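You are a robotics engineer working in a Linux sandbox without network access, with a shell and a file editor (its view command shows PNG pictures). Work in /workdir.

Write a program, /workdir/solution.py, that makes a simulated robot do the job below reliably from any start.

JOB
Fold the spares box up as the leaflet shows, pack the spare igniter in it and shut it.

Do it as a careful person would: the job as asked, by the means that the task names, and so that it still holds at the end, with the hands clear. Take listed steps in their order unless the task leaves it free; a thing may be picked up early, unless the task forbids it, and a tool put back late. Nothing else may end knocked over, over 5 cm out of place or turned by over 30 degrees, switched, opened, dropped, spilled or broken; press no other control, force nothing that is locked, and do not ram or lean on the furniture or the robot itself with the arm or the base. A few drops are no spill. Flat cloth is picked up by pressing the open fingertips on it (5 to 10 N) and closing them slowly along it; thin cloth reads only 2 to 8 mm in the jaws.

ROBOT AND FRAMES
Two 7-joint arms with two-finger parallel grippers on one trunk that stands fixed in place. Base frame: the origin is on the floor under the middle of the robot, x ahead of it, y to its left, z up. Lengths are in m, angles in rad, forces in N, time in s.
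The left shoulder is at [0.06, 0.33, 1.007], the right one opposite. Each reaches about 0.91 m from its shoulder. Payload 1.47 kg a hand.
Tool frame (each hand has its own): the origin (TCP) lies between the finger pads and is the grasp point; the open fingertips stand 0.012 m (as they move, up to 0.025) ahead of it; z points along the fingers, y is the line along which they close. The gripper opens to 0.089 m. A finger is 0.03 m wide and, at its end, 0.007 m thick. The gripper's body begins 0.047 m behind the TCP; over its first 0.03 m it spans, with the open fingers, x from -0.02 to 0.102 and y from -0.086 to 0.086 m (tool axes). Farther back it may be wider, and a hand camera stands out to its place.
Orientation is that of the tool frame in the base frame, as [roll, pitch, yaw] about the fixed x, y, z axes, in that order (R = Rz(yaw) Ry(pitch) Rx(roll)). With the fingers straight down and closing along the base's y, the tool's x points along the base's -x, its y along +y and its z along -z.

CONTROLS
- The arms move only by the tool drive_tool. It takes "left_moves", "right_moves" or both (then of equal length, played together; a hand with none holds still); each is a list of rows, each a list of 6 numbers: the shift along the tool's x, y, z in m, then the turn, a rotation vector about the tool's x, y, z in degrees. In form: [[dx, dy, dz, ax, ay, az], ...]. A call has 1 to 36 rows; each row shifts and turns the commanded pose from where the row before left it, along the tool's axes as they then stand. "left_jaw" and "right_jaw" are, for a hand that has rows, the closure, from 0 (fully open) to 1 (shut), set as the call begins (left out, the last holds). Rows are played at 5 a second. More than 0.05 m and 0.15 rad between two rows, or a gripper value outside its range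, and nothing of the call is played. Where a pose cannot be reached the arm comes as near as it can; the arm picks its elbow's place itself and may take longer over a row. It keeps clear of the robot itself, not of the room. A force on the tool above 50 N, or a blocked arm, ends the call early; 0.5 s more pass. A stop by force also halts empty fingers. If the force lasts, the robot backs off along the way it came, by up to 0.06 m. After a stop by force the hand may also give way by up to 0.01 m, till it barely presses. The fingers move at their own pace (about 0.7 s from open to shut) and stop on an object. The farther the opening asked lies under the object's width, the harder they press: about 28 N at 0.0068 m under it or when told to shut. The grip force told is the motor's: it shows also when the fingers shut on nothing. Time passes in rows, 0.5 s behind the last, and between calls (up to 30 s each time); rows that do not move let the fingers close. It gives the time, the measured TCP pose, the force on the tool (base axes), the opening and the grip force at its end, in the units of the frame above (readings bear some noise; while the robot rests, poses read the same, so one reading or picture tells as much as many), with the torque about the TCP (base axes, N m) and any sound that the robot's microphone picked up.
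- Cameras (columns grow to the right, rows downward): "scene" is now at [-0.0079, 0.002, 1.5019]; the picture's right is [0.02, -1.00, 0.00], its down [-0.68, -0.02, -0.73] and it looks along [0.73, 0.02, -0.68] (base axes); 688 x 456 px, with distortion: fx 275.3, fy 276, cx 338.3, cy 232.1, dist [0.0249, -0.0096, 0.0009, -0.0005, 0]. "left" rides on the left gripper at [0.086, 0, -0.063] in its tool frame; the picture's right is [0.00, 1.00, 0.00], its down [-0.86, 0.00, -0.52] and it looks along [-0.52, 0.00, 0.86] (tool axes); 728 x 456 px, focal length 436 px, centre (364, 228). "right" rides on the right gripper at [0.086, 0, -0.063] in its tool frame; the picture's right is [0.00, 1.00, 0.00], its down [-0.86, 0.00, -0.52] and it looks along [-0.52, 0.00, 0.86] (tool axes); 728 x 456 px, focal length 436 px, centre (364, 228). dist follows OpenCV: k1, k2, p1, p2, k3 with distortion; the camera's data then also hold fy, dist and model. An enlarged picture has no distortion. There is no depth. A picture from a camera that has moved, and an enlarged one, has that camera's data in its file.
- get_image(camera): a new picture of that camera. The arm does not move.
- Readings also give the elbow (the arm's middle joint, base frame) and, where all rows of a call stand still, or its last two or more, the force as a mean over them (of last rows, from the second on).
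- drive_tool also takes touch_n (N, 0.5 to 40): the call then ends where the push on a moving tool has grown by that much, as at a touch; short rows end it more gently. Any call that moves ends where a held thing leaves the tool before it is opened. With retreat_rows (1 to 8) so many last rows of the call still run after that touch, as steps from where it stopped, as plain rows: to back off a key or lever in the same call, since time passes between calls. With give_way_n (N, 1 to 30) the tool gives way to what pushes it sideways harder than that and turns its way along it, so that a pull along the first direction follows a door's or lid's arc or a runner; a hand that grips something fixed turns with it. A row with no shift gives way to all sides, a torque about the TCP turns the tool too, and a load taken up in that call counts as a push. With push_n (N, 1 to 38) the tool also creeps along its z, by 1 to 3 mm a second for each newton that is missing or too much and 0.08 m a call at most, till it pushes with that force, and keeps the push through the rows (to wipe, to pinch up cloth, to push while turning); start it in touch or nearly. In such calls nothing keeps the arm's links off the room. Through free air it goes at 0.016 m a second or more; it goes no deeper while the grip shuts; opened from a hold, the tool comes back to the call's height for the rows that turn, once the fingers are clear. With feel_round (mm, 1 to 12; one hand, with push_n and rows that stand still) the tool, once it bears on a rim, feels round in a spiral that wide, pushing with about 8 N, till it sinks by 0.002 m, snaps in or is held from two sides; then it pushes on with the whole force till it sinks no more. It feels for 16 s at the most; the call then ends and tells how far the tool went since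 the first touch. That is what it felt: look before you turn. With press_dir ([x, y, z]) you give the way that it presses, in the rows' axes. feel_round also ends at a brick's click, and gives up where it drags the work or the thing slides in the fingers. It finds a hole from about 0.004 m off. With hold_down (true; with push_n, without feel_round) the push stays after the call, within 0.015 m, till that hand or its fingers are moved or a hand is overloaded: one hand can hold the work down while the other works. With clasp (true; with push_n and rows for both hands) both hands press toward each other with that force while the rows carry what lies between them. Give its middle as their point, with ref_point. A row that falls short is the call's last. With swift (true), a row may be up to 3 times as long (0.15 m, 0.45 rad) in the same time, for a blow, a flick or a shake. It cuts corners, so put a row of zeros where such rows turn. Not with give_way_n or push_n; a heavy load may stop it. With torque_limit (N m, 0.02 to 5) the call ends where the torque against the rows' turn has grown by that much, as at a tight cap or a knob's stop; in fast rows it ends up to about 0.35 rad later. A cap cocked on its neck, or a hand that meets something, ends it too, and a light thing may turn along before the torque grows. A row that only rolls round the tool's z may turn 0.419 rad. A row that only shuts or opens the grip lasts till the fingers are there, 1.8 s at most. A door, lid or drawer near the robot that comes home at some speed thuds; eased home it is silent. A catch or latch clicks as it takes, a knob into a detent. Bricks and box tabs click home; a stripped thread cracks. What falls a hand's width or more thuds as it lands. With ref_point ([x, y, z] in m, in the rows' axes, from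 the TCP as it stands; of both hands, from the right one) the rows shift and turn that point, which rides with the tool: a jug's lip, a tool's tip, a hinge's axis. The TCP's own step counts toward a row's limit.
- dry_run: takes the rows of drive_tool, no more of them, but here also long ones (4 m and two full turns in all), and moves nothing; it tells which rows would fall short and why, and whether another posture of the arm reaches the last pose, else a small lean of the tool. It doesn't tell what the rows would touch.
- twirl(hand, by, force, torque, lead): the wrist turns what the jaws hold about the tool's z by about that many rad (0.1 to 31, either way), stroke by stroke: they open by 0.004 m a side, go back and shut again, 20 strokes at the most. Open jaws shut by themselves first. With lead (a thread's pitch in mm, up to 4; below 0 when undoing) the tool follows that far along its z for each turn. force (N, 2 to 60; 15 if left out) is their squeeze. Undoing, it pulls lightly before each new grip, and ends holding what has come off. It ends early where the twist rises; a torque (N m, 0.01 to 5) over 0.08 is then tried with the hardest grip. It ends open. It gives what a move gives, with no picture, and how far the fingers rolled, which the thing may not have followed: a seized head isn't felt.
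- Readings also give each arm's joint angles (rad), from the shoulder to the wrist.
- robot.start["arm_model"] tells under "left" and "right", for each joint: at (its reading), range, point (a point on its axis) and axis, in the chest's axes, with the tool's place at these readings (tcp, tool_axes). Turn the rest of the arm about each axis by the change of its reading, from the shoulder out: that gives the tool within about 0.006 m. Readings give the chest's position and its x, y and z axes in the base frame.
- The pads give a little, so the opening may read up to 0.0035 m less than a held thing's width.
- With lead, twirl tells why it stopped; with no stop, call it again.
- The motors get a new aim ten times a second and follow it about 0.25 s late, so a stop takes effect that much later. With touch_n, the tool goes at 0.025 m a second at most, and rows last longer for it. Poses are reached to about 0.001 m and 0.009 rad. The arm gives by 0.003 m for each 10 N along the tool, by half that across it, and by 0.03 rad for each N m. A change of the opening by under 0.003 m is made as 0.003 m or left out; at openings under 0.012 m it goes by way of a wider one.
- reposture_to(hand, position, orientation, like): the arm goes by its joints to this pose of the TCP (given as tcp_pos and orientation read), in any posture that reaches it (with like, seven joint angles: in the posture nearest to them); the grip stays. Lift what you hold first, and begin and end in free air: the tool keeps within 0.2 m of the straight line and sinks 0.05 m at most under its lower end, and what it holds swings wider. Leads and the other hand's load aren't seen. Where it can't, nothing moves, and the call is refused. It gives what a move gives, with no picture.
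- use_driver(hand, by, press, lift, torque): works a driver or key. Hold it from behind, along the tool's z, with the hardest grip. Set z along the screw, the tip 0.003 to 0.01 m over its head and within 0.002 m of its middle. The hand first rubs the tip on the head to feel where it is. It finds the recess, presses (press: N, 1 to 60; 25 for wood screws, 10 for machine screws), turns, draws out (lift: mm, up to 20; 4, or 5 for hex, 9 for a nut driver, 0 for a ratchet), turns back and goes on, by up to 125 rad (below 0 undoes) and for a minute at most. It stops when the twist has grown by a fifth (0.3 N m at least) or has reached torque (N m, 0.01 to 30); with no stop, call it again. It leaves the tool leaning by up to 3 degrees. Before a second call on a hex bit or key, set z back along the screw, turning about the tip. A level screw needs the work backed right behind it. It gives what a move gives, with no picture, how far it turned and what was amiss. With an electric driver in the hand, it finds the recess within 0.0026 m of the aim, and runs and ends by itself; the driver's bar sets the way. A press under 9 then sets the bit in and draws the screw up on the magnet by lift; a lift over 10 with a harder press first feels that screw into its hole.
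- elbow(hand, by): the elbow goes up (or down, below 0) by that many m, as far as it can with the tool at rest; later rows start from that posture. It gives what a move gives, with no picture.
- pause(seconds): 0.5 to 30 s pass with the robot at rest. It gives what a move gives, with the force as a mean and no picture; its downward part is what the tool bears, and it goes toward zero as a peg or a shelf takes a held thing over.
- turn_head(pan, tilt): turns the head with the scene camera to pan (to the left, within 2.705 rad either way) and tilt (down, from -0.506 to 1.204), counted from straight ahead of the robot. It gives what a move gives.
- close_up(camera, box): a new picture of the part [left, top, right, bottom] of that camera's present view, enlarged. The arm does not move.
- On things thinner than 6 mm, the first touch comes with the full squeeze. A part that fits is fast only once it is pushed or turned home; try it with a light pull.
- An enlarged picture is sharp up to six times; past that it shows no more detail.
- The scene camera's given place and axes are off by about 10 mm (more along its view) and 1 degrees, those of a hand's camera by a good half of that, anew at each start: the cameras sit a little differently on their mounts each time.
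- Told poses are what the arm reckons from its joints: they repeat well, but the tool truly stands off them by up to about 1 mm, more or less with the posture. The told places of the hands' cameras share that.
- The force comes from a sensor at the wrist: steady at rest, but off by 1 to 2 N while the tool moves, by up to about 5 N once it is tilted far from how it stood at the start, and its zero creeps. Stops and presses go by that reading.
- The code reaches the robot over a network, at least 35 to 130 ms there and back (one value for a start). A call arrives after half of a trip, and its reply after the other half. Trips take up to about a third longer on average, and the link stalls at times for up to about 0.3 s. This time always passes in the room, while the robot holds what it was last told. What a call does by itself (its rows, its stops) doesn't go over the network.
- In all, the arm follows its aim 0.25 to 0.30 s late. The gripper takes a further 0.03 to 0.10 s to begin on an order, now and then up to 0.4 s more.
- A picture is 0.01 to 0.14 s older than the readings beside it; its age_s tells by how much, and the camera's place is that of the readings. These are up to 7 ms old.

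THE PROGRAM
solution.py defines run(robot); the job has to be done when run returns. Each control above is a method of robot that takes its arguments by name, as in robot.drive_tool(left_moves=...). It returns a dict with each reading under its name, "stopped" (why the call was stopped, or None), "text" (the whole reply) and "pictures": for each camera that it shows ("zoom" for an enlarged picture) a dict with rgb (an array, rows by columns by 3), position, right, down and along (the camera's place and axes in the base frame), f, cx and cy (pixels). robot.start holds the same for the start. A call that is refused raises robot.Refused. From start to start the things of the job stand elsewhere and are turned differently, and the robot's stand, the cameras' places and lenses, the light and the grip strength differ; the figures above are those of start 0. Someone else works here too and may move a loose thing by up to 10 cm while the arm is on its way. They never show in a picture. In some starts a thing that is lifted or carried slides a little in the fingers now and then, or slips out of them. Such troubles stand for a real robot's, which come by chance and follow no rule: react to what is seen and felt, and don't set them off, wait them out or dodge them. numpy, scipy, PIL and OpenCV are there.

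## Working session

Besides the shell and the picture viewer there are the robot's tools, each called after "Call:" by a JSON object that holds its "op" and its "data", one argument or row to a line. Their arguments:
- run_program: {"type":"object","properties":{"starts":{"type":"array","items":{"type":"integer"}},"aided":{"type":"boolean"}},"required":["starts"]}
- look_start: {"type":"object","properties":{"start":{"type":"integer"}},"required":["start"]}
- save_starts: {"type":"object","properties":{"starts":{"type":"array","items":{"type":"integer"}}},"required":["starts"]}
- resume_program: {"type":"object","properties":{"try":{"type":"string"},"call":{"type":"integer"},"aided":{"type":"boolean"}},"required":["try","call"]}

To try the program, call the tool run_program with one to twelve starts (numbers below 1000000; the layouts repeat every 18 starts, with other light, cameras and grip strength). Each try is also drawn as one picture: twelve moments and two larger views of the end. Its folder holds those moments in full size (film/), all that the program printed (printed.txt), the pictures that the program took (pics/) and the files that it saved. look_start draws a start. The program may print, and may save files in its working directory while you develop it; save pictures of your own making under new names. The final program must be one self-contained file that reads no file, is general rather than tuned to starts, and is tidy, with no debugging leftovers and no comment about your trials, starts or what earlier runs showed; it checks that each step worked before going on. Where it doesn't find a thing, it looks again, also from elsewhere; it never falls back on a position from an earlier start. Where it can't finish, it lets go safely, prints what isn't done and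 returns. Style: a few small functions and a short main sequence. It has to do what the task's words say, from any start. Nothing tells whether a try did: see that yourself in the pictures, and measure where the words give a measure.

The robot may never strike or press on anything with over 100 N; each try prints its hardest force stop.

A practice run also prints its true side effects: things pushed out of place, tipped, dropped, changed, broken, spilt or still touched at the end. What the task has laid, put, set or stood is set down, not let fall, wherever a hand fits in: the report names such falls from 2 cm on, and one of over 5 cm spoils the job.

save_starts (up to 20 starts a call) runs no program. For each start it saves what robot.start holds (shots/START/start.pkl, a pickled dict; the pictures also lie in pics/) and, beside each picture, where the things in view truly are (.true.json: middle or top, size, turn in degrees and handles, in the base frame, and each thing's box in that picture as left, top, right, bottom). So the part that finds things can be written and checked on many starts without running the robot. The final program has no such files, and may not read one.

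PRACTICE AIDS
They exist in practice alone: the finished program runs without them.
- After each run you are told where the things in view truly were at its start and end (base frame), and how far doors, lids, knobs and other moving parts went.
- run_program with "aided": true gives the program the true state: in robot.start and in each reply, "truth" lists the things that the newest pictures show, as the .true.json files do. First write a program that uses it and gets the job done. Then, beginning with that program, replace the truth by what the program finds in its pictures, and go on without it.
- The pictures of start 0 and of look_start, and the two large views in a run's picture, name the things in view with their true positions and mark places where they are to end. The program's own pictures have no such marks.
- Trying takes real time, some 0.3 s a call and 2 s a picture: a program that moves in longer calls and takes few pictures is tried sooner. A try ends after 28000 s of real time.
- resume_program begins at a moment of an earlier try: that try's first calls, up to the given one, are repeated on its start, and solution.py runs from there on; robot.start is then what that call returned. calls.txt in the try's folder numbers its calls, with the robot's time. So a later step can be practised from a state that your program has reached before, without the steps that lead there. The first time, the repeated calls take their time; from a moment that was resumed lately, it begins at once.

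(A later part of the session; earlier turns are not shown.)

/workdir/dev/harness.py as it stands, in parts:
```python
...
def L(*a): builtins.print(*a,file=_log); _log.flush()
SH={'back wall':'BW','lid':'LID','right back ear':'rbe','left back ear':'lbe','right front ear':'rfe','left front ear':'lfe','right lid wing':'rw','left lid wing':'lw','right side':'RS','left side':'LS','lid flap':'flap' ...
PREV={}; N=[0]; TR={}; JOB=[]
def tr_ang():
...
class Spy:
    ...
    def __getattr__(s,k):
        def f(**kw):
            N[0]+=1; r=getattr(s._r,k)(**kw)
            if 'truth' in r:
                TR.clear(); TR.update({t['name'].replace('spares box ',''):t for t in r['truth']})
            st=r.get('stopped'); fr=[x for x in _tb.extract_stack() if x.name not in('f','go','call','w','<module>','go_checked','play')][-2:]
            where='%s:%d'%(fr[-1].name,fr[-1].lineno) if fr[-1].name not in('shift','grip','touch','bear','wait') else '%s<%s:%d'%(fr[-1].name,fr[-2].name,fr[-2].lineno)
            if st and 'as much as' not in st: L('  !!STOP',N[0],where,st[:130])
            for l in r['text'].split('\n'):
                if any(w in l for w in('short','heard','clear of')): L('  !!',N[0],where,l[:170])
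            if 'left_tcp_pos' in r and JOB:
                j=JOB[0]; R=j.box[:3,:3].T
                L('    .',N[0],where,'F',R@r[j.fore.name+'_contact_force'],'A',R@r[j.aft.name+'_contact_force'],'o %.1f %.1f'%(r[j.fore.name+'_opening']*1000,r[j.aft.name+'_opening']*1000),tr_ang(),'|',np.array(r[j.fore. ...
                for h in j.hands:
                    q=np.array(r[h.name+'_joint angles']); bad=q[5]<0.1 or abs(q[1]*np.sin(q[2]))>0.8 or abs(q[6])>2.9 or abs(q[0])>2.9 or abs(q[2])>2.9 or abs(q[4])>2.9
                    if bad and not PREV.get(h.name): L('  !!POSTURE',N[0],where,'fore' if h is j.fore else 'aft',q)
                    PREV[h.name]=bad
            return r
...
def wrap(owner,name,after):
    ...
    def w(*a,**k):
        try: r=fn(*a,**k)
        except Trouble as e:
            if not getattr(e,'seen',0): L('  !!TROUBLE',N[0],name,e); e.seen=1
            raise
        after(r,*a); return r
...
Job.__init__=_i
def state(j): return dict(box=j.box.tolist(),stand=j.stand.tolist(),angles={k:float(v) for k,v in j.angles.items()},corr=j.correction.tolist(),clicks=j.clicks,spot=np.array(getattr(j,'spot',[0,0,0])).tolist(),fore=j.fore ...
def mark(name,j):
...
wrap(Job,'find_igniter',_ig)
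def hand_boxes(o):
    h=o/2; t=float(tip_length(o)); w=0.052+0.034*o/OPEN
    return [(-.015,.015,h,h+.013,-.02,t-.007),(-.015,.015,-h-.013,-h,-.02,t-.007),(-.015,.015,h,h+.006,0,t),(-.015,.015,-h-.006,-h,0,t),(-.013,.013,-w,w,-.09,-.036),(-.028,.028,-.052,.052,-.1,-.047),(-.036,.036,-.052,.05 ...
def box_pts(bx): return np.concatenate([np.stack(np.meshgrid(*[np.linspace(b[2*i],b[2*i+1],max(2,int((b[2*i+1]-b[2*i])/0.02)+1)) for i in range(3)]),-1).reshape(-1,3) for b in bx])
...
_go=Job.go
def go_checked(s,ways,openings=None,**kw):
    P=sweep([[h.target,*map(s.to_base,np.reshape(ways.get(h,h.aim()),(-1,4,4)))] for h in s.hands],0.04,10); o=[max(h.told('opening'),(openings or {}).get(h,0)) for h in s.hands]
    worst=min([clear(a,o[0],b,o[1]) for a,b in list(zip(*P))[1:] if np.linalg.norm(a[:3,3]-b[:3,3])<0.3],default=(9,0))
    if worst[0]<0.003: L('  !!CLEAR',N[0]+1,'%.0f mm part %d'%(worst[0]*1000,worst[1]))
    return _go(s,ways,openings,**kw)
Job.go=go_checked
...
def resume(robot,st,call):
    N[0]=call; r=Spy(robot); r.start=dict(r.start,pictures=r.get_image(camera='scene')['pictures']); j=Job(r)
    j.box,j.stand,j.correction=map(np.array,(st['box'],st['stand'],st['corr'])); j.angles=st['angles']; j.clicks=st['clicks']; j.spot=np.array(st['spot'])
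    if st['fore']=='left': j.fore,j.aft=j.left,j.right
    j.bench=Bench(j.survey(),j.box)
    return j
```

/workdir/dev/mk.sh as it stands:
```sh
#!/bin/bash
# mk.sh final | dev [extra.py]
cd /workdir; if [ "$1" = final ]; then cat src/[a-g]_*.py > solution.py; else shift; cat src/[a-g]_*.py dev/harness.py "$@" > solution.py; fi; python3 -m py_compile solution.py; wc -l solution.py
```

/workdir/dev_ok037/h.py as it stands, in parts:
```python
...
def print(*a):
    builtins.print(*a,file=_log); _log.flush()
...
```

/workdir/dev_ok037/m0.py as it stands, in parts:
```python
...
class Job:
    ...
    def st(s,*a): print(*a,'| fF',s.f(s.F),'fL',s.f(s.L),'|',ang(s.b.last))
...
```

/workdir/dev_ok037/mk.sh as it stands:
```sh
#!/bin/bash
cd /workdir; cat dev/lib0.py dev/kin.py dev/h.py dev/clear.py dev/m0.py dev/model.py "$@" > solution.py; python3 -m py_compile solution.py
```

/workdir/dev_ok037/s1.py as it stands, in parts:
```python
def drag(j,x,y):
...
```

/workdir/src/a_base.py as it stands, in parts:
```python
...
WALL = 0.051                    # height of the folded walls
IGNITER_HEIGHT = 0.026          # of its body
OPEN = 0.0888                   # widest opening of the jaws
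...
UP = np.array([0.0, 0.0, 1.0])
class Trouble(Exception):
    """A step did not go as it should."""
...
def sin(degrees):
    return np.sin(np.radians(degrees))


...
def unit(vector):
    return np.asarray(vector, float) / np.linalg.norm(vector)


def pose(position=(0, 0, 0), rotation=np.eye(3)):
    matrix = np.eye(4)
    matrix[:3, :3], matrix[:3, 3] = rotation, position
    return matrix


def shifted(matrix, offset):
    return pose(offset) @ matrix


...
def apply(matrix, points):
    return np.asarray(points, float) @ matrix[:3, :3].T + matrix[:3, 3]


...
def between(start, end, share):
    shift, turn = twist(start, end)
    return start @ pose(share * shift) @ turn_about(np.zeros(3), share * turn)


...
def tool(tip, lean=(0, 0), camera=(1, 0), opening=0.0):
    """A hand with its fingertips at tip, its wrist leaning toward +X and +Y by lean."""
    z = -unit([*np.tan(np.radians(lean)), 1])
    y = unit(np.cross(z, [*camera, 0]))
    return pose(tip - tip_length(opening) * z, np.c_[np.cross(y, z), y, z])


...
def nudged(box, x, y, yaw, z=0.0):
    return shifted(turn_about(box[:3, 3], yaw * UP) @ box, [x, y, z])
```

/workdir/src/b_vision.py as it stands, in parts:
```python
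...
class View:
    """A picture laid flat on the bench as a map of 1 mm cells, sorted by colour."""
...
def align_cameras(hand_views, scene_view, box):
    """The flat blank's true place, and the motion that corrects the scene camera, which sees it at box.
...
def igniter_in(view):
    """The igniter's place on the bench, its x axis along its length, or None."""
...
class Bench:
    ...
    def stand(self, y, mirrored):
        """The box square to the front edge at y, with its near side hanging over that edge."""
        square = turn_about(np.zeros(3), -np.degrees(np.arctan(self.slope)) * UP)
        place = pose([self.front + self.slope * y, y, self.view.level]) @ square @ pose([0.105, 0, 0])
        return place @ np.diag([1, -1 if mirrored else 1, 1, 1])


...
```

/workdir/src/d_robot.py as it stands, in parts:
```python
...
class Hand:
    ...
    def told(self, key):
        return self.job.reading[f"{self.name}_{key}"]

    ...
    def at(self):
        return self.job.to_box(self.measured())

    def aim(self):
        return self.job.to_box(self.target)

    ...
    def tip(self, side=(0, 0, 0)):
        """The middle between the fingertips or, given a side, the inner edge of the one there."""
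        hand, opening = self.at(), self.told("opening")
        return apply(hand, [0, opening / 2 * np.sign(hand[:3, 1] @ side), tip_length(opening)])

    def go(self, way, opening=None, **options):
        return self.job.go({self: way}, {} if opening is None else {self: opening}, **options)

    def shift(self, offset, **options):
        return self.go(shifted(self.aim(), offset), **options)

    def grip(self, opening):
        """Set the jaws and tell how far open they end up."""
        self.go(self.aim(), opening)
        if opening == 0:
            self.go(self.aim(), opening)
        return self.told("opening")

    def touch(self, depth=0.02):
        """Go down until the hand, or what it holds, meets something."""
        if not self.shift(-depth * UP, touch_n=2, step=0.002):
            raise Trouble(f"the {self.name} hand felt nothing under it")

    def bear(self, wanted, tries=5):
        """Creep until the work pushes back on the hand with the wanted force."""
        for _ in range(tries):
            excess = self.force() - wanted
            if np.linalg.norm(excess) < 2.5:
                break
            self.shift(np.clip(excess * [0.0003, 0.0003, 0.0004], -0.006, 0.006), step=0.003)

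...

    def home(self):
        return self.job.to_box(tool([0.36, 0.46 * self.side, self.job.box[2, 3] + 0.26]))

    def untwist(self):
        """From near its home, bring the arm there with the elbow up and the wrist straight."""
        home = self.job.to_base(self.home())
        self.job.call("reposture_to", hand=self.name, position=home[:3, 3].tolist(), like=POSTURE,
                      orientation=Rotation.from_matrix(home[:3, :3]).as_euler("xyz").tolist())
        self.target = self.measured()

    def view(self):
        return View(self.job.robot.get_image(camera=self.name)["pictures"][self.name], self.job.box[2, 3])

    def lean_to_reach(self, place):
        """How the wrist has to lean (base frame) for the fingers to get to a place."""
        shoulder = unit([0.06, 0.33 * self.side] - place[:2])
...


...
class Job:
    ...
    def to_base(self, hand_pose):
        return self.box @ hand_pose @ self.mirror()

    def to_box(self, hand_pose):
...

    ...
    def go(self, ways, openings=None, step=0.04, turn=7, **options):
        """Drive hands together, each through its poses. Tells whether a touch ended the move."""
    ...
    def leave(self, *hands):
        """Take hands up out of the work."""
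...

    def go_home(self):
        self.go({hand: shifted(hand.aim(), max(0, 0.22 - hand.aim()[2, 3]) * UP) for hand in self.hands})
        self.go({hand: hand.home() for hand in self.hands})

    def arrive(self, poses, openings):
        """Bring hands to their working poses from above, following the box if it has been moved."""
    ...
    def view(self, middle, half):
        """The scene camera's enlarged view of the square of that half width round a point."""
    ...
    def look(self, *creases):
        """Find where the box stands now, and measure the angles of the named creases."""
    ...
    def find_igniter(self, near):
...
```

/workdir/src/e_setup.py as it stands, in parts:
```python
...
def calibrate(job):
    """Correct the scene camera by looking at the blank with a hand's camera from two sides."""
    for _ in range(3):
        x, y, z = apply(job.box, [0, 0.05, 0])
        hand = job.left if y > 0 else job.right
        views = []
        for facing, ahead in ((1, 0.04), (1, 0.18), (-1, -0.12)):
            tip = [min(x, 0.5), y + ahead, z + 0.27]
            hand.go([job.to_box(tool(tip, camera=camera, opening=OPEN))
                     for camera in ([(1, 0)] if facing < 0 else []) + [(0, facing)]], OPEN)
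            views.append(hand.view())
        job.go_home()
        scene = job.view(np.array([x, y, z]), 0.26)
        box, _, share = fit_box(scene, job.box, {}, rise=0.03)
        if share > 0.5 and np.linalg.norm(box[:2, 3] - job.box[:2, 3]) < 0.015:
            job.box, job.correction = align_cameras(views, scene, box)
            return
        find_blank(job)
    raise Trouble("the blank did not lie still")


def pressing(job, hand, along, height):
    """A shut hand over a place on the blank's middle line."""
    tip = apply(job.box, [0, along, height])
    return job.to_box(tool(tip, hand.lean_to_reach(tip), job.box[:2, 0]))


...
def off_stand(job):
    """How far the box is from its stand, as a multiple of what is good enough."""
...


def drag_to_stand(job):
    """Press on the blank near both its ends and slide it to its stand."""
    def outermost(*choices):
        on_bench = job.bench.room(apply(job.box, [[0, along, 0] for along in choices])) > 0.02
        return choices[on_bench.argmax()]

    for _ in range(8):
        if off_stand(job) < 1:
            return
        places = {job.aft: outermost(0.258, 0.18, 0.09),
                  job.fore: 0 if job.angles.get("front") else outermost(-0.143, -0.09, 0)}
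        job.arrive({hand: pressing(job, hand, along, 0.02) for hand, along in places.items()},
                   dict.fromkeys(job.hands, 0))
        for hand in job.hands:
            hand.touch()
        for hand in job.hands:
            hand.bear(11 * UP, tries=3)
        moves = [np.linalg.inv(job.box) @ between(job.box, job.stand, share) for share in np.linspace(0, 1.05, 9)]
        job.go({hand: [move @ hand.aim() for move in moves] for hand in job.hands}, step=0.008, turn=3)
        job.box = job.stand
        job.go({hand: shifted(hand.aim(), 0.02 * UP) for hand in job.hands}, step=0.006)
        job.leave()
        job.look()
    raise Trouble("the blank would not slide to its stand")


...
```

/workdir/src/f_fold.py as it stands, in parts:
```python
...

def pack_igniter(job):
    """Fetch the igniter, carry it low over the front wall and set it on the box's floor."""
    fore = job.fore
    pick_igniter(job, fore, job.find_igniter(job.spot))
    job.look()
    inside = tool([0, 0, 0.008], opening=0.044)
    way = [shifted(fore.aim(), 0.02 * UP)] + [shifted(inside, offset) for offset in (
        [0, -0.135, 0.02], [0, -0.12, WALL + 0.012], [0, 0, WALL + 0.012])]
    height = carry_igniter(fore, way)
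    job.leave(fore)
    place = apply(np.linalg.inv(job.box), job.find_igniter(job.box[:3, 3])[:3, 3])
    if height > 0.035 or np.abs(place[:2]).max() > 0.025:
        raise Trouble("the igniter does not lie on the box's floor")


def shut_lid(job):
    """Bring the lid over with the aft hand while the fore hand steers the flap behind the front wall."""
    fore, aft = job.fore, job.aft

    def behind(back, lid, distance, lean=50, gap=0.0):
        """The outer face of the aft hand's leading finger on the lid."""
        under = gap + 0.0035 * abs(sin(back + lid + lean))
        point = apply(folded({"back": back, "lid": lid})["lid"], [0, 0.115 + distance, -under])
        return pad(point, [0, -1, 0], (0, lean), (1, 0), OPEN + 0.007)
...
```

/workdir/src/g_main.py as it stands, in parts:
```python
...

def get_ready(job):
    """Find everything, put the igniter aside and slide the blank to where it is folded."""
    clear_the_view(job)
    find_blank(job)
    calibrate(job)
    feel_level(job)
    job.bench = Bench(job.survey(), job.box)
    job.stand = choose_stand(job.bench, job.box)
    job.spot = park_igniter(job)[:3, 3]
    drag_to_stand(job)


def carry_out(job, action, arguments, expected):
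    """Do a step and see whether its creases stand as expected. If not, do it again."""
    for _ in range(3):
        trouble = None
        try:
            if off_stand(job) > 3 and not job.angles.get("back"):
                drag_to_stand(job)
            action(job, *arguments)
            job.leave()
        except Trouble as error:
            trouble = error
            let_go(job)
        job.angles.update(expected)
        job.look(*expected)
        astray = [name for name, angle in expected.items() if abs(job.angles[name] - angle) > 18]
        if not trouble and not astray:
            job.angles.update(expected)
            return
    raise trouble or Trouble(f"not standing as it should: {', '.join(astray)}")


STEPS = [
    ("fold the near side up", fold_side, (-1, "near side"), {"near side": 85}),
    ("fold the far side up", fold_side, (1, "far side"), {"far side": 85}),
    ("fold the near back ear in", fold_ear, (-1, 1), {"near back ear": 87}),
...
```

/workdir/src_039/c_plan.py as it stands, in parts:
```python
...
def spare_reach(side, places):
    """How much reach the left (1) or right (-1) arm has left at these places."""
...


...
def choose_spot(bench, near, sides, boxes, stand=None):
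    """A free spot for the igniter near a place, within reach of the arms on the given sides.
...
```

View /workdir/pics/leaf.png

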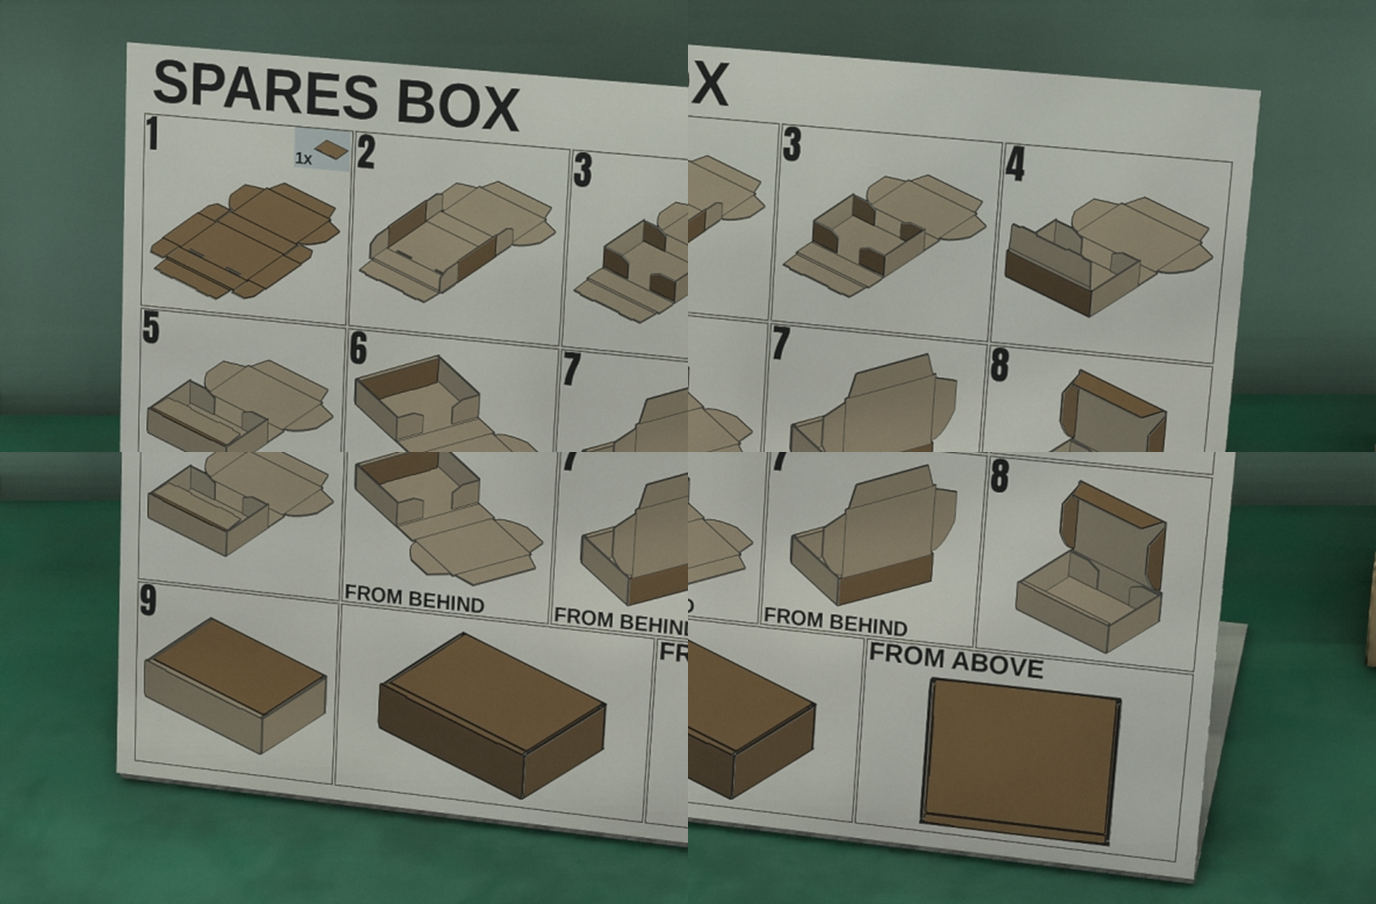

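View /workdir/pics/all.png

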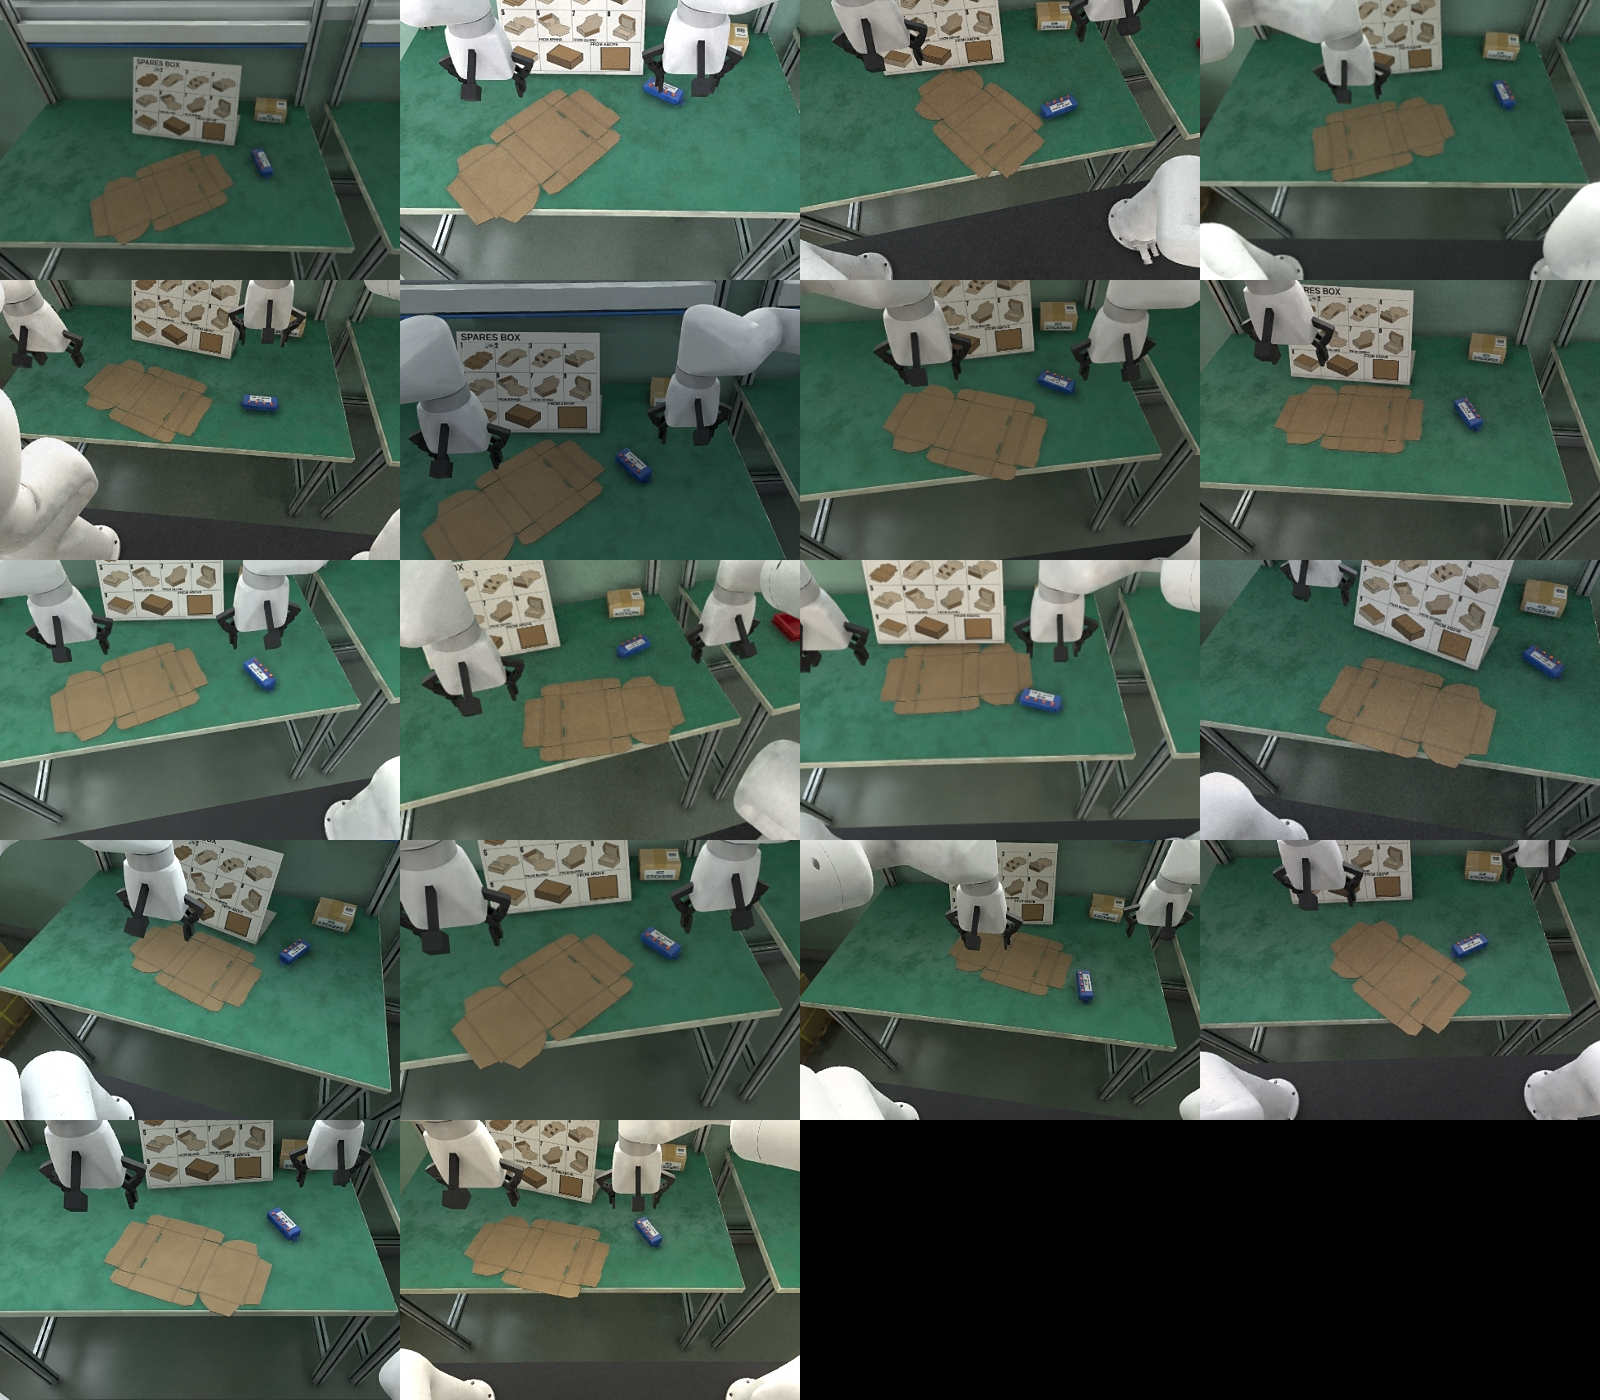

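View /workdir/pics/u.png

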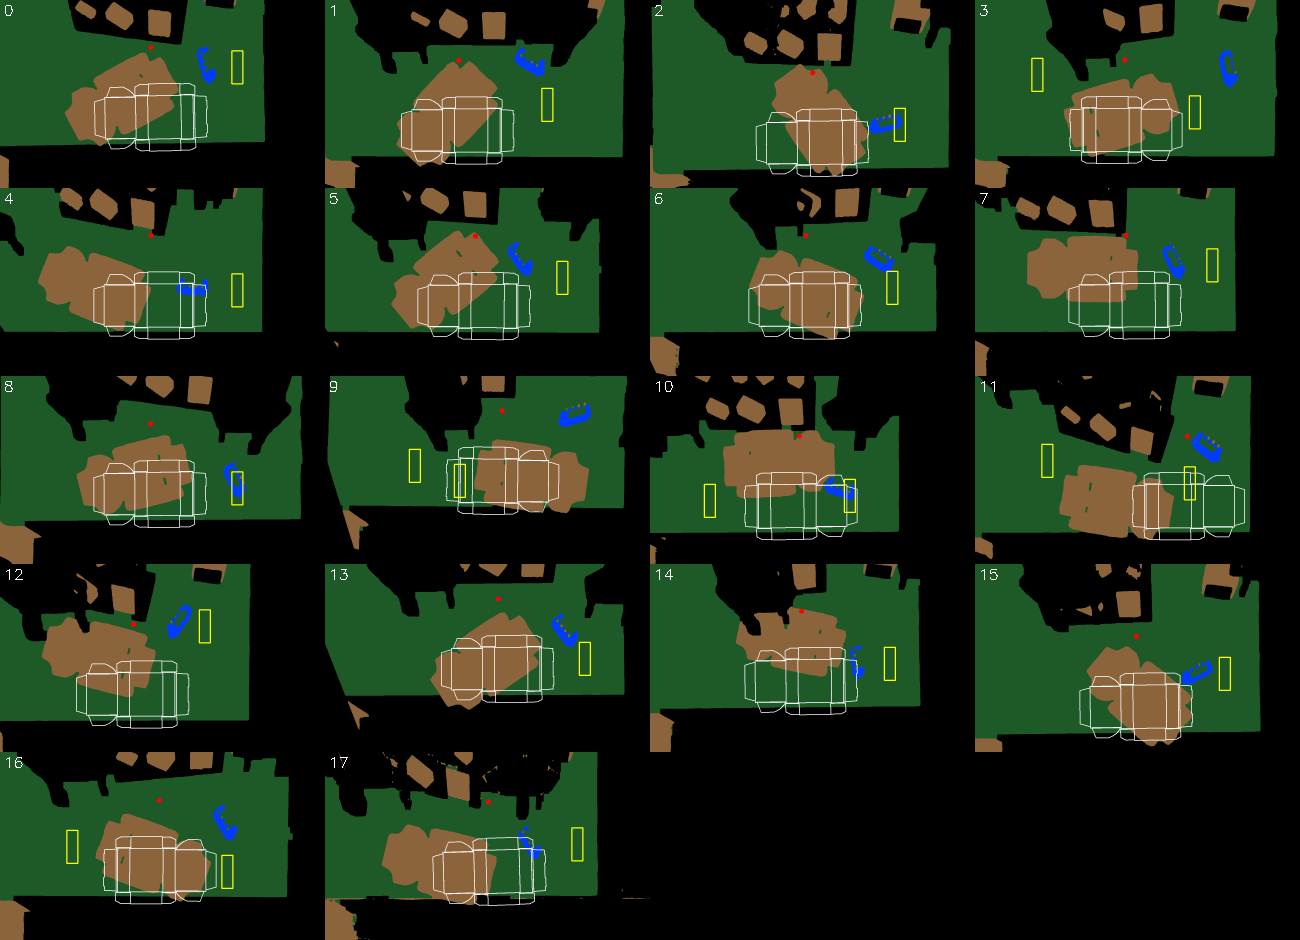

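```bash
cd /workdir; python3 - <<'E'
import json
for s in (0,11): 
    t=json.load(open(f'shots/{s}/pics/000_scene.true.json'))['things']
    print([ (a['name']) for a in t])
E
cat runs/041_start11/printed.txt | tail; ls runs/041_start11; grep -v -E '^    \.' runs/041_start11/log.txt | head -80
```

```text
['spares box', 'spare igniter', 'spares box inside', 'spares box lid flap']
['spares box', 'spare igniter', 'spares box inside', 'spares box left front ear', 'spares box inner wall', 'spares box wall top', 'spares box front wall', 'spares box left side', 'leaflet', 'spares box right front ear', 'spares box left back ear', 'spares box right side', 'spares box back wall', 'spares box right back ear', 'spares box left lid wing', 'spares box lid']
calls.txt
film
film.png
log.txt
pics
printed.txt
solution.py
states.txt
  !!POSTURE 1 clear_the_view:661 aft [ 1.1 -1.2 -0.9  2.2 -0.8  1.8 -2.7]
== clear_the_view call 6 t 12 err [ 101.  -187.    10.2] -171.0 [550.   0. 750.] q
== find_blank call 7 t 12 err [ -2.1 -19.9   6.8] -0.7 [446.9 167.1 746.6] q
== calibrate call 16 t 29 err [-0.2  1.5 15.8] -0.5 [448.8 188.5 755.6] q
   fit q 0.92 
   look 18 err [-0.4  1.5 15.8] -0.5
== feel_level call 23 t 47 err [-1.4  1.5 -0.2] -0.5 [448.6 188.5 740.6] q
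   igniter 25 [ 646.9 -222.9] err [-1.1 -1.9] 0
   igniter 27 [ 646.8 -223.1] err [-1.2 -2.1] 1
   pick_igniter None
   carry_igniter 0.006623505650133761
   igniter 38 [ 520.1 -160.7] err [-2.9 -0.7] 0
   igniter 40 [ 520.  -160.7] err [-3.  -0.7] 0
  !!TROUBLE 42 pick_igniter the fingers did not get round the igniter
   igniter 48 [ 568.2 -104.3] err [-1.8 -0.3] 1
  !!POSTURE 49 pick_igniter:760 fore [-1.9 -1.   2.2  1.1  0.8  1.4  0.4]
   igniter 50 [ 566.6 -104.8] err [-3.4 -0.8] -1
   pick_igniter None
   carry_igniter 0.04352357866760312
   igniter 61 [576.1 412. ] err [-1.9  1. ] 0
== park_igniter call 61 t 113 err [-1.4  1.5 -0.2] -0.5 [448.6 188.5 740.6] q
   fit q 0.94 
   look 63 err [-0.7  1.8 -0.2] -0.4 off [  19.8 -284.3] 9.2
   fit q 0.91 
   look 76 err [-0.8  0.7 -0.2] 0.1 off [ 11.8 -38.2] -1.3
   fit q 0.90 
   look 78 err [-0.9  1.  -0.2] 0.1 off [ 11.6 -38.5] -1.4
   fit q 0.92 
   look 90 err [ 0.   1.5 -0.2] -0.1 off [ 2.7 -3.9] -0.1
== drag_to_stand call 90 t 161 err [ 0.   1.5 -0.2] -0.1 [431.  -91.5 740.6] q
  !!POSTURE 91 arrive:605 fore [-0.7 -1.   1.4  2.3  1.   1.2  1.8]
   fit q 0.90 
   look 92 err [ 0.1  1.2 -0.2] -0.1 off [ 2.8 -3.6] -0.1
  !!STOP 107 pry_up:847 stopped in row 5 (left hand): the held thing left the tool; the commanded pose is now the measured one
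   fit q 0.95 {'near side': 84}
   look 117 err [-0.7  0.6  0.8] 0.3 off [ 4. -3.] 0.4
== fold_side(-1, 'near side') call 117 t 224 err [-0.7  0.6  0.8] 0.3 [432.3 -92.4 740.6] q
   fit q 0.93 
   look 119 err [-0.7  1.   0.8] 0.2 off [ 4.  -3.5] 0.5
   fit q 0.95 {'far side': 82}
   look 143 err [-1.9  0.8 -0.2] 0.3 off [ 2.8 -4.2] -0.5
== fold_side(1, 'far side') call 143 t 283 err [-1.9  0.8 -0.2] 0.3 [431.1 -91.2 740.6] q
   fit q 0.95 
   look 145 err [-1.8  0.1 -0.2] 0.3 off [ 2.9 -3.5] -0.5
  !!POSTURE 147 fold_ear:903 fore [-0.9 -0.9  1.8  2.3  1.6  0.8  1.4]
   fit q 0.95 {'near back ear': 87}
   look 156 err [-0.9  0.6 -0.2] 0.4 off [ 1.8 -4. ] -0.6
== fold_ear(-1, 1) call 156 t 316 err [-0.9  0.6 -0.2] 0.4 [430.1 -91.4 740.6] q
   fit q 0.91 
   look 158 err [-0.9  1.4 -0.2] 0.2 off [ 1.7 -4.8] -0.5
  !!POSTURE 159 arrive:609 fore [-1.7 -0.9  2.   1.7  1.3  1.2  1.5]
   fit q 0.96 {'far back ear': 83}
   look 169 err [-1.3  1.4 -0.2] 0.3 off [ 1.4 -4.8] -0.5
== fold_ear(1, 1) call 169 t 349 err [-1.3  1.4 -0.2] 0.3 [429.7 -90.6 740.6] q
   fit q 0.95 
   look 171 err [-1.4  0.  -0.2] 0.4 off [ 1.3 -3.4] -0.6
   fit q 0.96 {'near front ear': 87}
   look 182 err [-0.9  1.  -0.2] 0.3 off [-0.2 -4.4] -0.5
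== fold_ear(-1, -1) call 182 t 382 err [-0.9  1.  -0.2] 0.3 [428.1 -91.  740.6] q
   fit q 0.94 
   look 184 err [-0.9  1.4 -0.2] 0.3 off [-0.2 -4.9] -0.5
  !!POSTURE 185 arrive:609 fore [-1.7 -0.9  2.   1.8  1.2  1.2  1.4]
   fit q 0.97 {'far front ear': 83}
   look 195 err [-0.8  0.8 -0.2] -0.0 off [-1.1 -4.2] -0.2
== fold_ear(1, -1) call 195 t 415 err [-0.8  0.8 -0.2] -0.0 [427.2 -91.2 740.6] q
   fit q 0.93 
   look 197 err [-1.   1.6 -0.2] 0.0 off [-1.3 -5. ] -0.3
   fit q 0.93 {'front': 89, 'top': 90, 'inner': 90}
   look 239 err [-1.8  1.   0.8] -0.0 off [-3.1 -2.4] -0.2
== roll_front() call 239 t 492 err [-1.8  1.   0.8] -0.0 [425.2 -93.  740.6] q
   fit q 0.94 
   look 241 err [-1.5  0.8  0.8] -0.1 off [-2.9 -2.2] -0.2
  !! 247 shift<bear:476 heard: click, click
   fit q 0.93 {'front': 90, 'near side': 89, 'far side': 88}
   look 254 err [-1.3  1.2 -0.2] 0.1 off [-2.6 -1.7] -0.3
== seat_tabs() call 254 t 521 err [-1.3  1.2 -0.2] 0.1 [425.7 -93.8 740.6] q
   fit q 0.97 
   look 257 err [-1.   1.2 -0.2] -0.0 off [-2.3 -1.7] -0.2
   fit q 0.99 {'back': 37}
   look 268 err [-1.   1.1  0.8] 0.3 off [-2.3 -2.5] -0.6
```

```bash
cd /workdir; cp -r src src_044; python3 - <<'E'
import re
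def sub(f,a,b,n=1):
    s=open(f).read(); assert s.count(a)>=1,(f,a); assert n==0 or s.count(a)==n,(f,a,s.count(a)); open(f,'w').write(s.replace(a,b))
def cut(f,start,end,new):
    s=open(f).read(); i=s.index(start); j=s.index(end,i) if end else len(s); open(f,'w').write(s[:i]+new+s[j:])
d='src/d_robot.py'; e='src/e_setup.py'; f='src/f_fold.py'; g='src/g_main.py'
sub(d,'''    def touch(self, depth=0.02):
        """Go down until the hand, or what it holds, meets something."""
        if not self.shift(-depth * UP, touch_n=2, step=0.002):''','''    def touch(self, depth=0.02, force=2):
        """Go down until the hand, or what it holds, meets something."""
        if not self.shift(-depth * UP, touch_n=force, step=0.002):''')
sub(d,'''    def home(self):
''','''    def way_to(self, goal):
        """A way to a pose that crosses the bench at its front, clear of what stands farther back."""
        ends = self.target, self.job.to_base(goal)
        if abs(ends[0][1, 3] - ends[1][1, 3]) < 0.1:
            return [goal]
        lane = self.job.stand[0, 3] + 0.02
        return [self.job.to_box(shifted(end, [min(0, lane - end[0, 3]), 0, 0])) for end in ends] + [goal]

    def home(self):
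''')
sub(d,'''    def view(self):
        return View(self.job.robot.get_image(camera=self.name)["pictures"][self.name], self.job.box[2, 3])
''','''    def view(self, height=0.0):
        picture = self.job.robot.get_image(camera=self.name)["pictures"][self.name]
        return View(picture, self.job.box[2, 3] + height)
''')
sub(d,"self.go({hand: hand.home() for hand in self.hands})","self.go({hand: hand.way_to(hand.home()) for hand in self.hands})")
sub(e,'''            job.box, job.correction = align_cameras(views, scene, box)
''','''            job.box, correction = align_cameras(views, scene, box)
            job.correction = correction @ job.correction
''')
sub(e,"job.box[:2, 0]))","(0, hand.side)))")
cut(e,'def drag_to_stand(job):',None,'''def drag(job):
    """Press on the blank near both its ends and slide it a hand's width, at most, toward its stand."""
    def outermost(*choices):
        on_bench = job.bench.room(apply(job.box, [[0, along, 0] for along in choices])) > 0.02
        return choices[on_bench.argmax()]

    places = {job.aft: outermost(0.25, 0.18, 0.09),
              job.fore: 0 if job.angles.get("front") else outermost(-0.135, -0.09, 0)}
    job.arrive({hand: pressing(job, hand, along, 0.02) for hand, along in places.items()},
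               dict.fromkeys(job.hands, 0))
    for hand in job.hands:
        hand.touch()
    for hand in job.hands:
        hand.bear(10 * UP, tries=3)
    tips = [hand.tip() for hand in job.hands]
    share = min(1.12, 0.11 / np.linalg.norm(apply(job.stand, tips) - apply(job.box, tips), axis=1).max())
    moves = [np.linalg.inv(job.box) @ between(job.box, job.stand, part) for part in np.linspace(0, share, 4)]
    job.go({hand: [move @ hand.aim() for move in moves] for hand in job.hands}, step=0.005, turn=3, touch_n=20)
    job.box = between(job.box, job.stand, 0.85 * share)
    job.go({hand: shifted(hand.at(), 0.02 * UP) for hand in job.hands}, step=0.006)
    job.leave()


def drag_to_stand(job):
    for _ in range(12):
        if off_stand(job) < 1:
            return
        drag(job)
        job.look()
    raise Trouble("the blank would not slide to its stand")


def grasp_of(job, hand, igniter):
    """The hand's pose round the igniter, turned and tilted so that its bulk has room."""
    place, length = igniter[:3, 3], igniter[:2, 0]
    outward = unit(place[:2] - [0.06, 0.33 * hand.side])
    bulk = [[0.108, 0, -0.07], [0, 0.08, -0.05], [0, -0.08, -0.05], [-0.05, 0, -0.25]]
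    options = []
    for camera in (length, -length):
        for tilt in (0, 15, 30) if camera @ outward > -0.4 else ():
            grasp = tool(place + (0.008 + 0.015 * sin(tilt)) * UP,
                         hand.lean_to_reach(place) - tilt * camera, camera, 0.044)
            room = np.minimum(job.bench.room(apply(grasp, bulk)), 0.025).sum()
            options.append((room + 0.005 * camera @ outward - 0.0004 * tilt, job.to_box(grasp)))
    return max(options, key=lambda option: option[0])[1]


def pick_igniter(job, hand, near):
    """Take the igniter by its long sides, making sure from close above that it still lies there."""
    for _ in range(5):
        igniter = job.find_igniter(near)
        grasp, near = grasp_of(job, hand, igniter), igniter[:3, 3]
        hand.go(hand.way_to(shifted(grasp, 0.1 * UP)), 0.075)
        hand.go(shifted(grasp, 0.045 * UP), step=0.02)
        seen = igniter_in(hand.view(IGNITER_HEIGHT / 2))
        if seen is not None and np.linalg.norm(seen[:2, 3] - near[:2]) < 0.018 and abs(seen[:2, 0] @ igniter[:2, 0]) > 0.96:
            if not hand.go(grasp, touch_n=4, step=0.005) and 0.028 < hand.grip(0) < 0.055:
                return
            hand.grip(0.075)
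        hand.go(shifted(grasp, 0.1 * UP), step=0.02)
    raise Trouble("the fingers did not get round the igniter")


def holding(hand, tip):
    """The hand's pose that holds the igniter level, with its length along X."""
    return tool(tip, (-np.degrees(np.arcsin(hand.aim()[2, 0])), 0), opening=0.044)


def carry_igniter(hand, way):
    """Carry the igniter along the way and set it down. If it lands on something, take it back."""
    hand.shift(0.03 * UP, step=0.015)
    way = [hand.aim(), *hand.way_to(way[0]), *way[1:]]
    for poses in (way, way[::-1]):
        hand.go(poses, step=0.025, turn=5)
        held = hand.told("opening")
        if held < 0.025:
            raise Trouble("the igniter slipped from the fingers")
        hand.touch(0.08, 4)
        if hand.tip()[2] < 0.035:
            break
    hand.grip(held + 0.018)
    hand.shift(0.1 * UP, step=0.02)


def park_igniter(job):
    """Put the igniter where it is out of the way and the fore hand can fetch it."""
    boxes = [between(job.box, job.stand, share) for share in np.linspace(0, 1, 6)]
    spot = np.array([0.6, -0.15, job.box[2, 3]])
    for _ in range(6):
        igniter = job.find_igniter(spot)
        place = igniter[:3, 3]
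        spot = choose_spot(job.bench, place, [job.fore.side], boxes, job.stand)
        if np.linalg.norm(spot - place) < 0.02 and abs(igniter[0, 0]) > 0.9:
            return place
        hand = job.fore
        if spare_reach(job.fore.side, place) < min(0, spare_reach(job.aft.side, place)):
            hand = job.aft
            spot = choose_spot(job.bench, place, [1, -1], [job.box])
        try:
            pick_igniter(job, hand, place)
            carry_igniter(hand, [job.to_box(holding(hand, spot + 0.04 * UP))])
        except Trouble:
            let_go(job)
        job.go_home()
    raise Trouble("the igniter could not be put aside")


def let_go(job):
    """Put down or release whatever the hands have, and draw them back a little."""
    for hand in job.hands:
        opening = hand.told("opening")
        if hand.told("grasp_force") > 10 and opening > 0.001:
            if opening > 0.028:
                hand.shift(-0.08 * UP, touch_n=2, step=0.004)
            hand.grip(min(opening + 0.025, OPEN))
    job.go({hand: hand.at() @ pose(-0.04 * UP) for hand in job.hands}, step=0.01)
''')
cut(f,'def pack_igniter(job):','def shut_lid','''def pack_igniter(job):
    """Fetch the igniter, carry it low over the front wall and set it on the box's floor."""
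    def packed(near):
        place = apply(np.linalg.inv(job.box), job.find_igniter(near)[:3, 3])
        return np.abs(place[:2]).max() < 0.03

    fore, high = job.fore, WALL + 0.023
    if packed(job.spot):
        return
    pick_igniter(job, fore, job.spot)
    job.look()
    carry_igniter(fore, [holding(fore, tip) for tip in ([0, -0.135, 0.035], [0, -0.12, high], [0, 0, high])])
    job.leave(fore)
    job.look()
    if not packed(job.box[:3, 3]):
        raise Trouble("the igniter does not lie on the box's floor")


''')
sub(g,"job.spot = park_igniter(job)[:3, 3]","job.spot = park_igniter(job)")
sub(g,'''            if off_stand(job) > 3 and not job.angles.get("back"):''','''            if job.spot is not None and off_stand(job) > 3 and not job.angles.get("back"):''')
sub(g,'''            trouble = error
            let_go(job)
''','''            trouble = error
            let_go(job)
            job.go_home()
            for hand in job.hands:
                hand.untwist()
''')
sub(g,'STEPS = [\n','STEPS = [\n    ("lay the blank ready", get_ready, (), {}),\n')
sub(g,'        get_ready(job)\n','')
sub('dev/harness.py',"np.array(getattr(j,'spot',[0,0,0])).tolist()","None if j.spot is None else j.spot.tolist()")
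sub('dev/harness.py',"j.spot=np.array(st['spot'])","j.spot=None if st['spot'] is None else np.array(st['spot'])")
sub('dev/harness.py',"def hand_boxes(o):","wrap(None,'igniter_in',lambda r,v:v.eye[2]<1.2 and L('   handcam',None if r is None else r[:2,3]*1000))\ndef hand_boxes(o):")
E
dev/mk.sh dev; python3 - <<'E'
import json,glob
t=json.load(open(sorted(glob.glob('/workdir/runs/041_start11/pics/*.true.json'))[0])) if glob.glob('/workdir/runs/041_start11/pics/*.true.json') else json.load(open('/workdir/shots/11/pics/000_scene.true.json'))
for a in t['things']:
    if a['name'] in('leaflet','spare igniter'): print(a)
E
```

```text
1327 solution.py
{'name': 'spare igniter', 'centre': [0.648, -0.221, 0.756], 'size': [0.132, 0.044, 0.033], 'yaw': -129.0, 'tilt': 0, 'foot_top_z': [0.74, 0.773], 'box': [442, 185, 484, 219]}
{'name': 'leaflet', 'centre': [0.752, 0.132, 0.873], 'size': [0.42, 0.193, 0.265], 'yaw': -108.0, 'tilt': 0, 'foot_top_z': [0.74, 1.005], 'box': [274, 60, 435, 210]}
```

```bash
cd /workdir; python3 - <<'E'
def sub(f,a,b,n=1):
    s=open(f).read(); assert s.count(a)==n,(f,a,s.count(a)); open(f,'w').write(s.replace(a,b))
sub('src/g_main.py','''            let_go(job)
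            job.go_home()
            for hand in job.hands:
                hand.untwist()
''','''            back_off(job)
''')
sub('src/g_main.py','''def carry_out(''','''def back_off(job):
    """Take the hands out of the work, ready to begin afresh."""
    let_go(job)
    job.leave()
    job.go_home()
    for hand in job.hands:
        hand.untwist()


def carry_out(''')
h='dev/harness.py'
sub(h,'''            st=r.get('stopped');''','''                for n_,t in TR.items():
                    if n_ not in SH and 'spare' not in n_ and n_!='inside' and 'centre' in t:
                        c=np.array(t['centre'])
                        if n_ in OTHER and np.linalg.norm(c-OTHER[n_]['centre'])>0.0015: L('  !!MOVED',N[0],n_,(c-OTHER[n_]['centre'])*1000)
                        OTHER[n_]=t
            st=r.get('stopped');''')
sub(h,"PREV={};","OTHER={}; PREV={};")
sub(h,'''    return _go(s,ways''','''    for n_,t in OTHER.items():
        B=np.linalg.inv(nudged(pose(t['centre']),0,0,t['yaw']+(90 if n_=='leaflet' and 0 else 0))); w=(9,)
        for p,oo,h in zip(P,o,s.hands):
            if h in ways:
                for T in p[1:]:
                    e=np.abs(apply(B@T,box_pts(hand_boxes(oo))))-np.array(t['size'])/2; w=min(w,((np.linalg.norm(np.maximum(e,0),axis=1)+np.minimum(e.max(1),0)).min(),h.name))
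        if w[0]<0.015: L('  !!NEAR',N[0]+1,n_,'%.0f'%(w[0]*1000),w[1],[x.name for x in _tb.extract_stack()][-4:-1])
    return _go(s,ways''')
E
python3 - <<'E'
import json,glob
for s in range(18):
    for f in glob.glob(f'/workdir/shots/{s}/pics/*.true.json'):
        for a in json.load(open(f))['things']:
            if 'spare' not in a['name']: print(s,f[-20:],a['name'],a['centre'],a['size'],a['yaw'])
E
dev/mk.sh dev
```

```text
7 /000_scene.true.json scrap tray [0.67, -0.75, 0.757] [0.16, 0.12, 0.035] -90.0
7 /000_right.true.json scrap tray [0.67, -0.75, 0.757] [0.16, 0.12, 0.035] -90.0
7 s/000_left.true.json scrap tray [0.67, -0.75, 0.757] [0.16, 0.12, 0.035] -90.0
11 /000_scene.true.json leaflet [0.752, 0.132, 0.873] [0.42, 0.193, 0.265] -108.0
11 /000_right.true.json leaflet [0.752, 0.132, 0.873] [0.42, 0.193, 0.265] -108.0
11 s/000_left.true.json leaflet [0.752, 0.132, 0.873] [0.42, 0.193, 0.265] -108.0
12 /000_scene.true.json scrap tray [0.62, -0.7, 0.757] [0.16, 0.12, 0.035] -90.0
12 /000_right.true.json scrap tray [0.62, -0.7, 0.757] [0.16, 0.12, 0.035] -90.0
12 s/000_left.true.json scrap tray [0.62, -0.7, 0.757] [0.16, 0.12, 0.035] -90.0
14 /000_scene.true.json supply pack [0.96, -0.23, 0.77] [0.13, 0.09, 0.06] -99.0
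14 /000_right.true.json supply pack [0.96, -0.23, 0.77] [0.13, 0.09, 0.06] -99.0
14 s/000_left.true.json supply pack [0.96, -0.23, 0.77] [0.13, 0.09, 0.06] -99.0
15 /000_scene.true.json supply pack [0.86, -0.28, 0.77] [0.13, 0.09, 0.06] -99.0
15 /000_right.true.json supply pack [0.86, -0.28, 0.77] [0.13, 0.09, 0.06] -99.0
15 s/000_left.true.json supply pack [0.86, -0.28, 0.77] [0.13, 0.09, 0.06] -99.0
1345 solution.py
```

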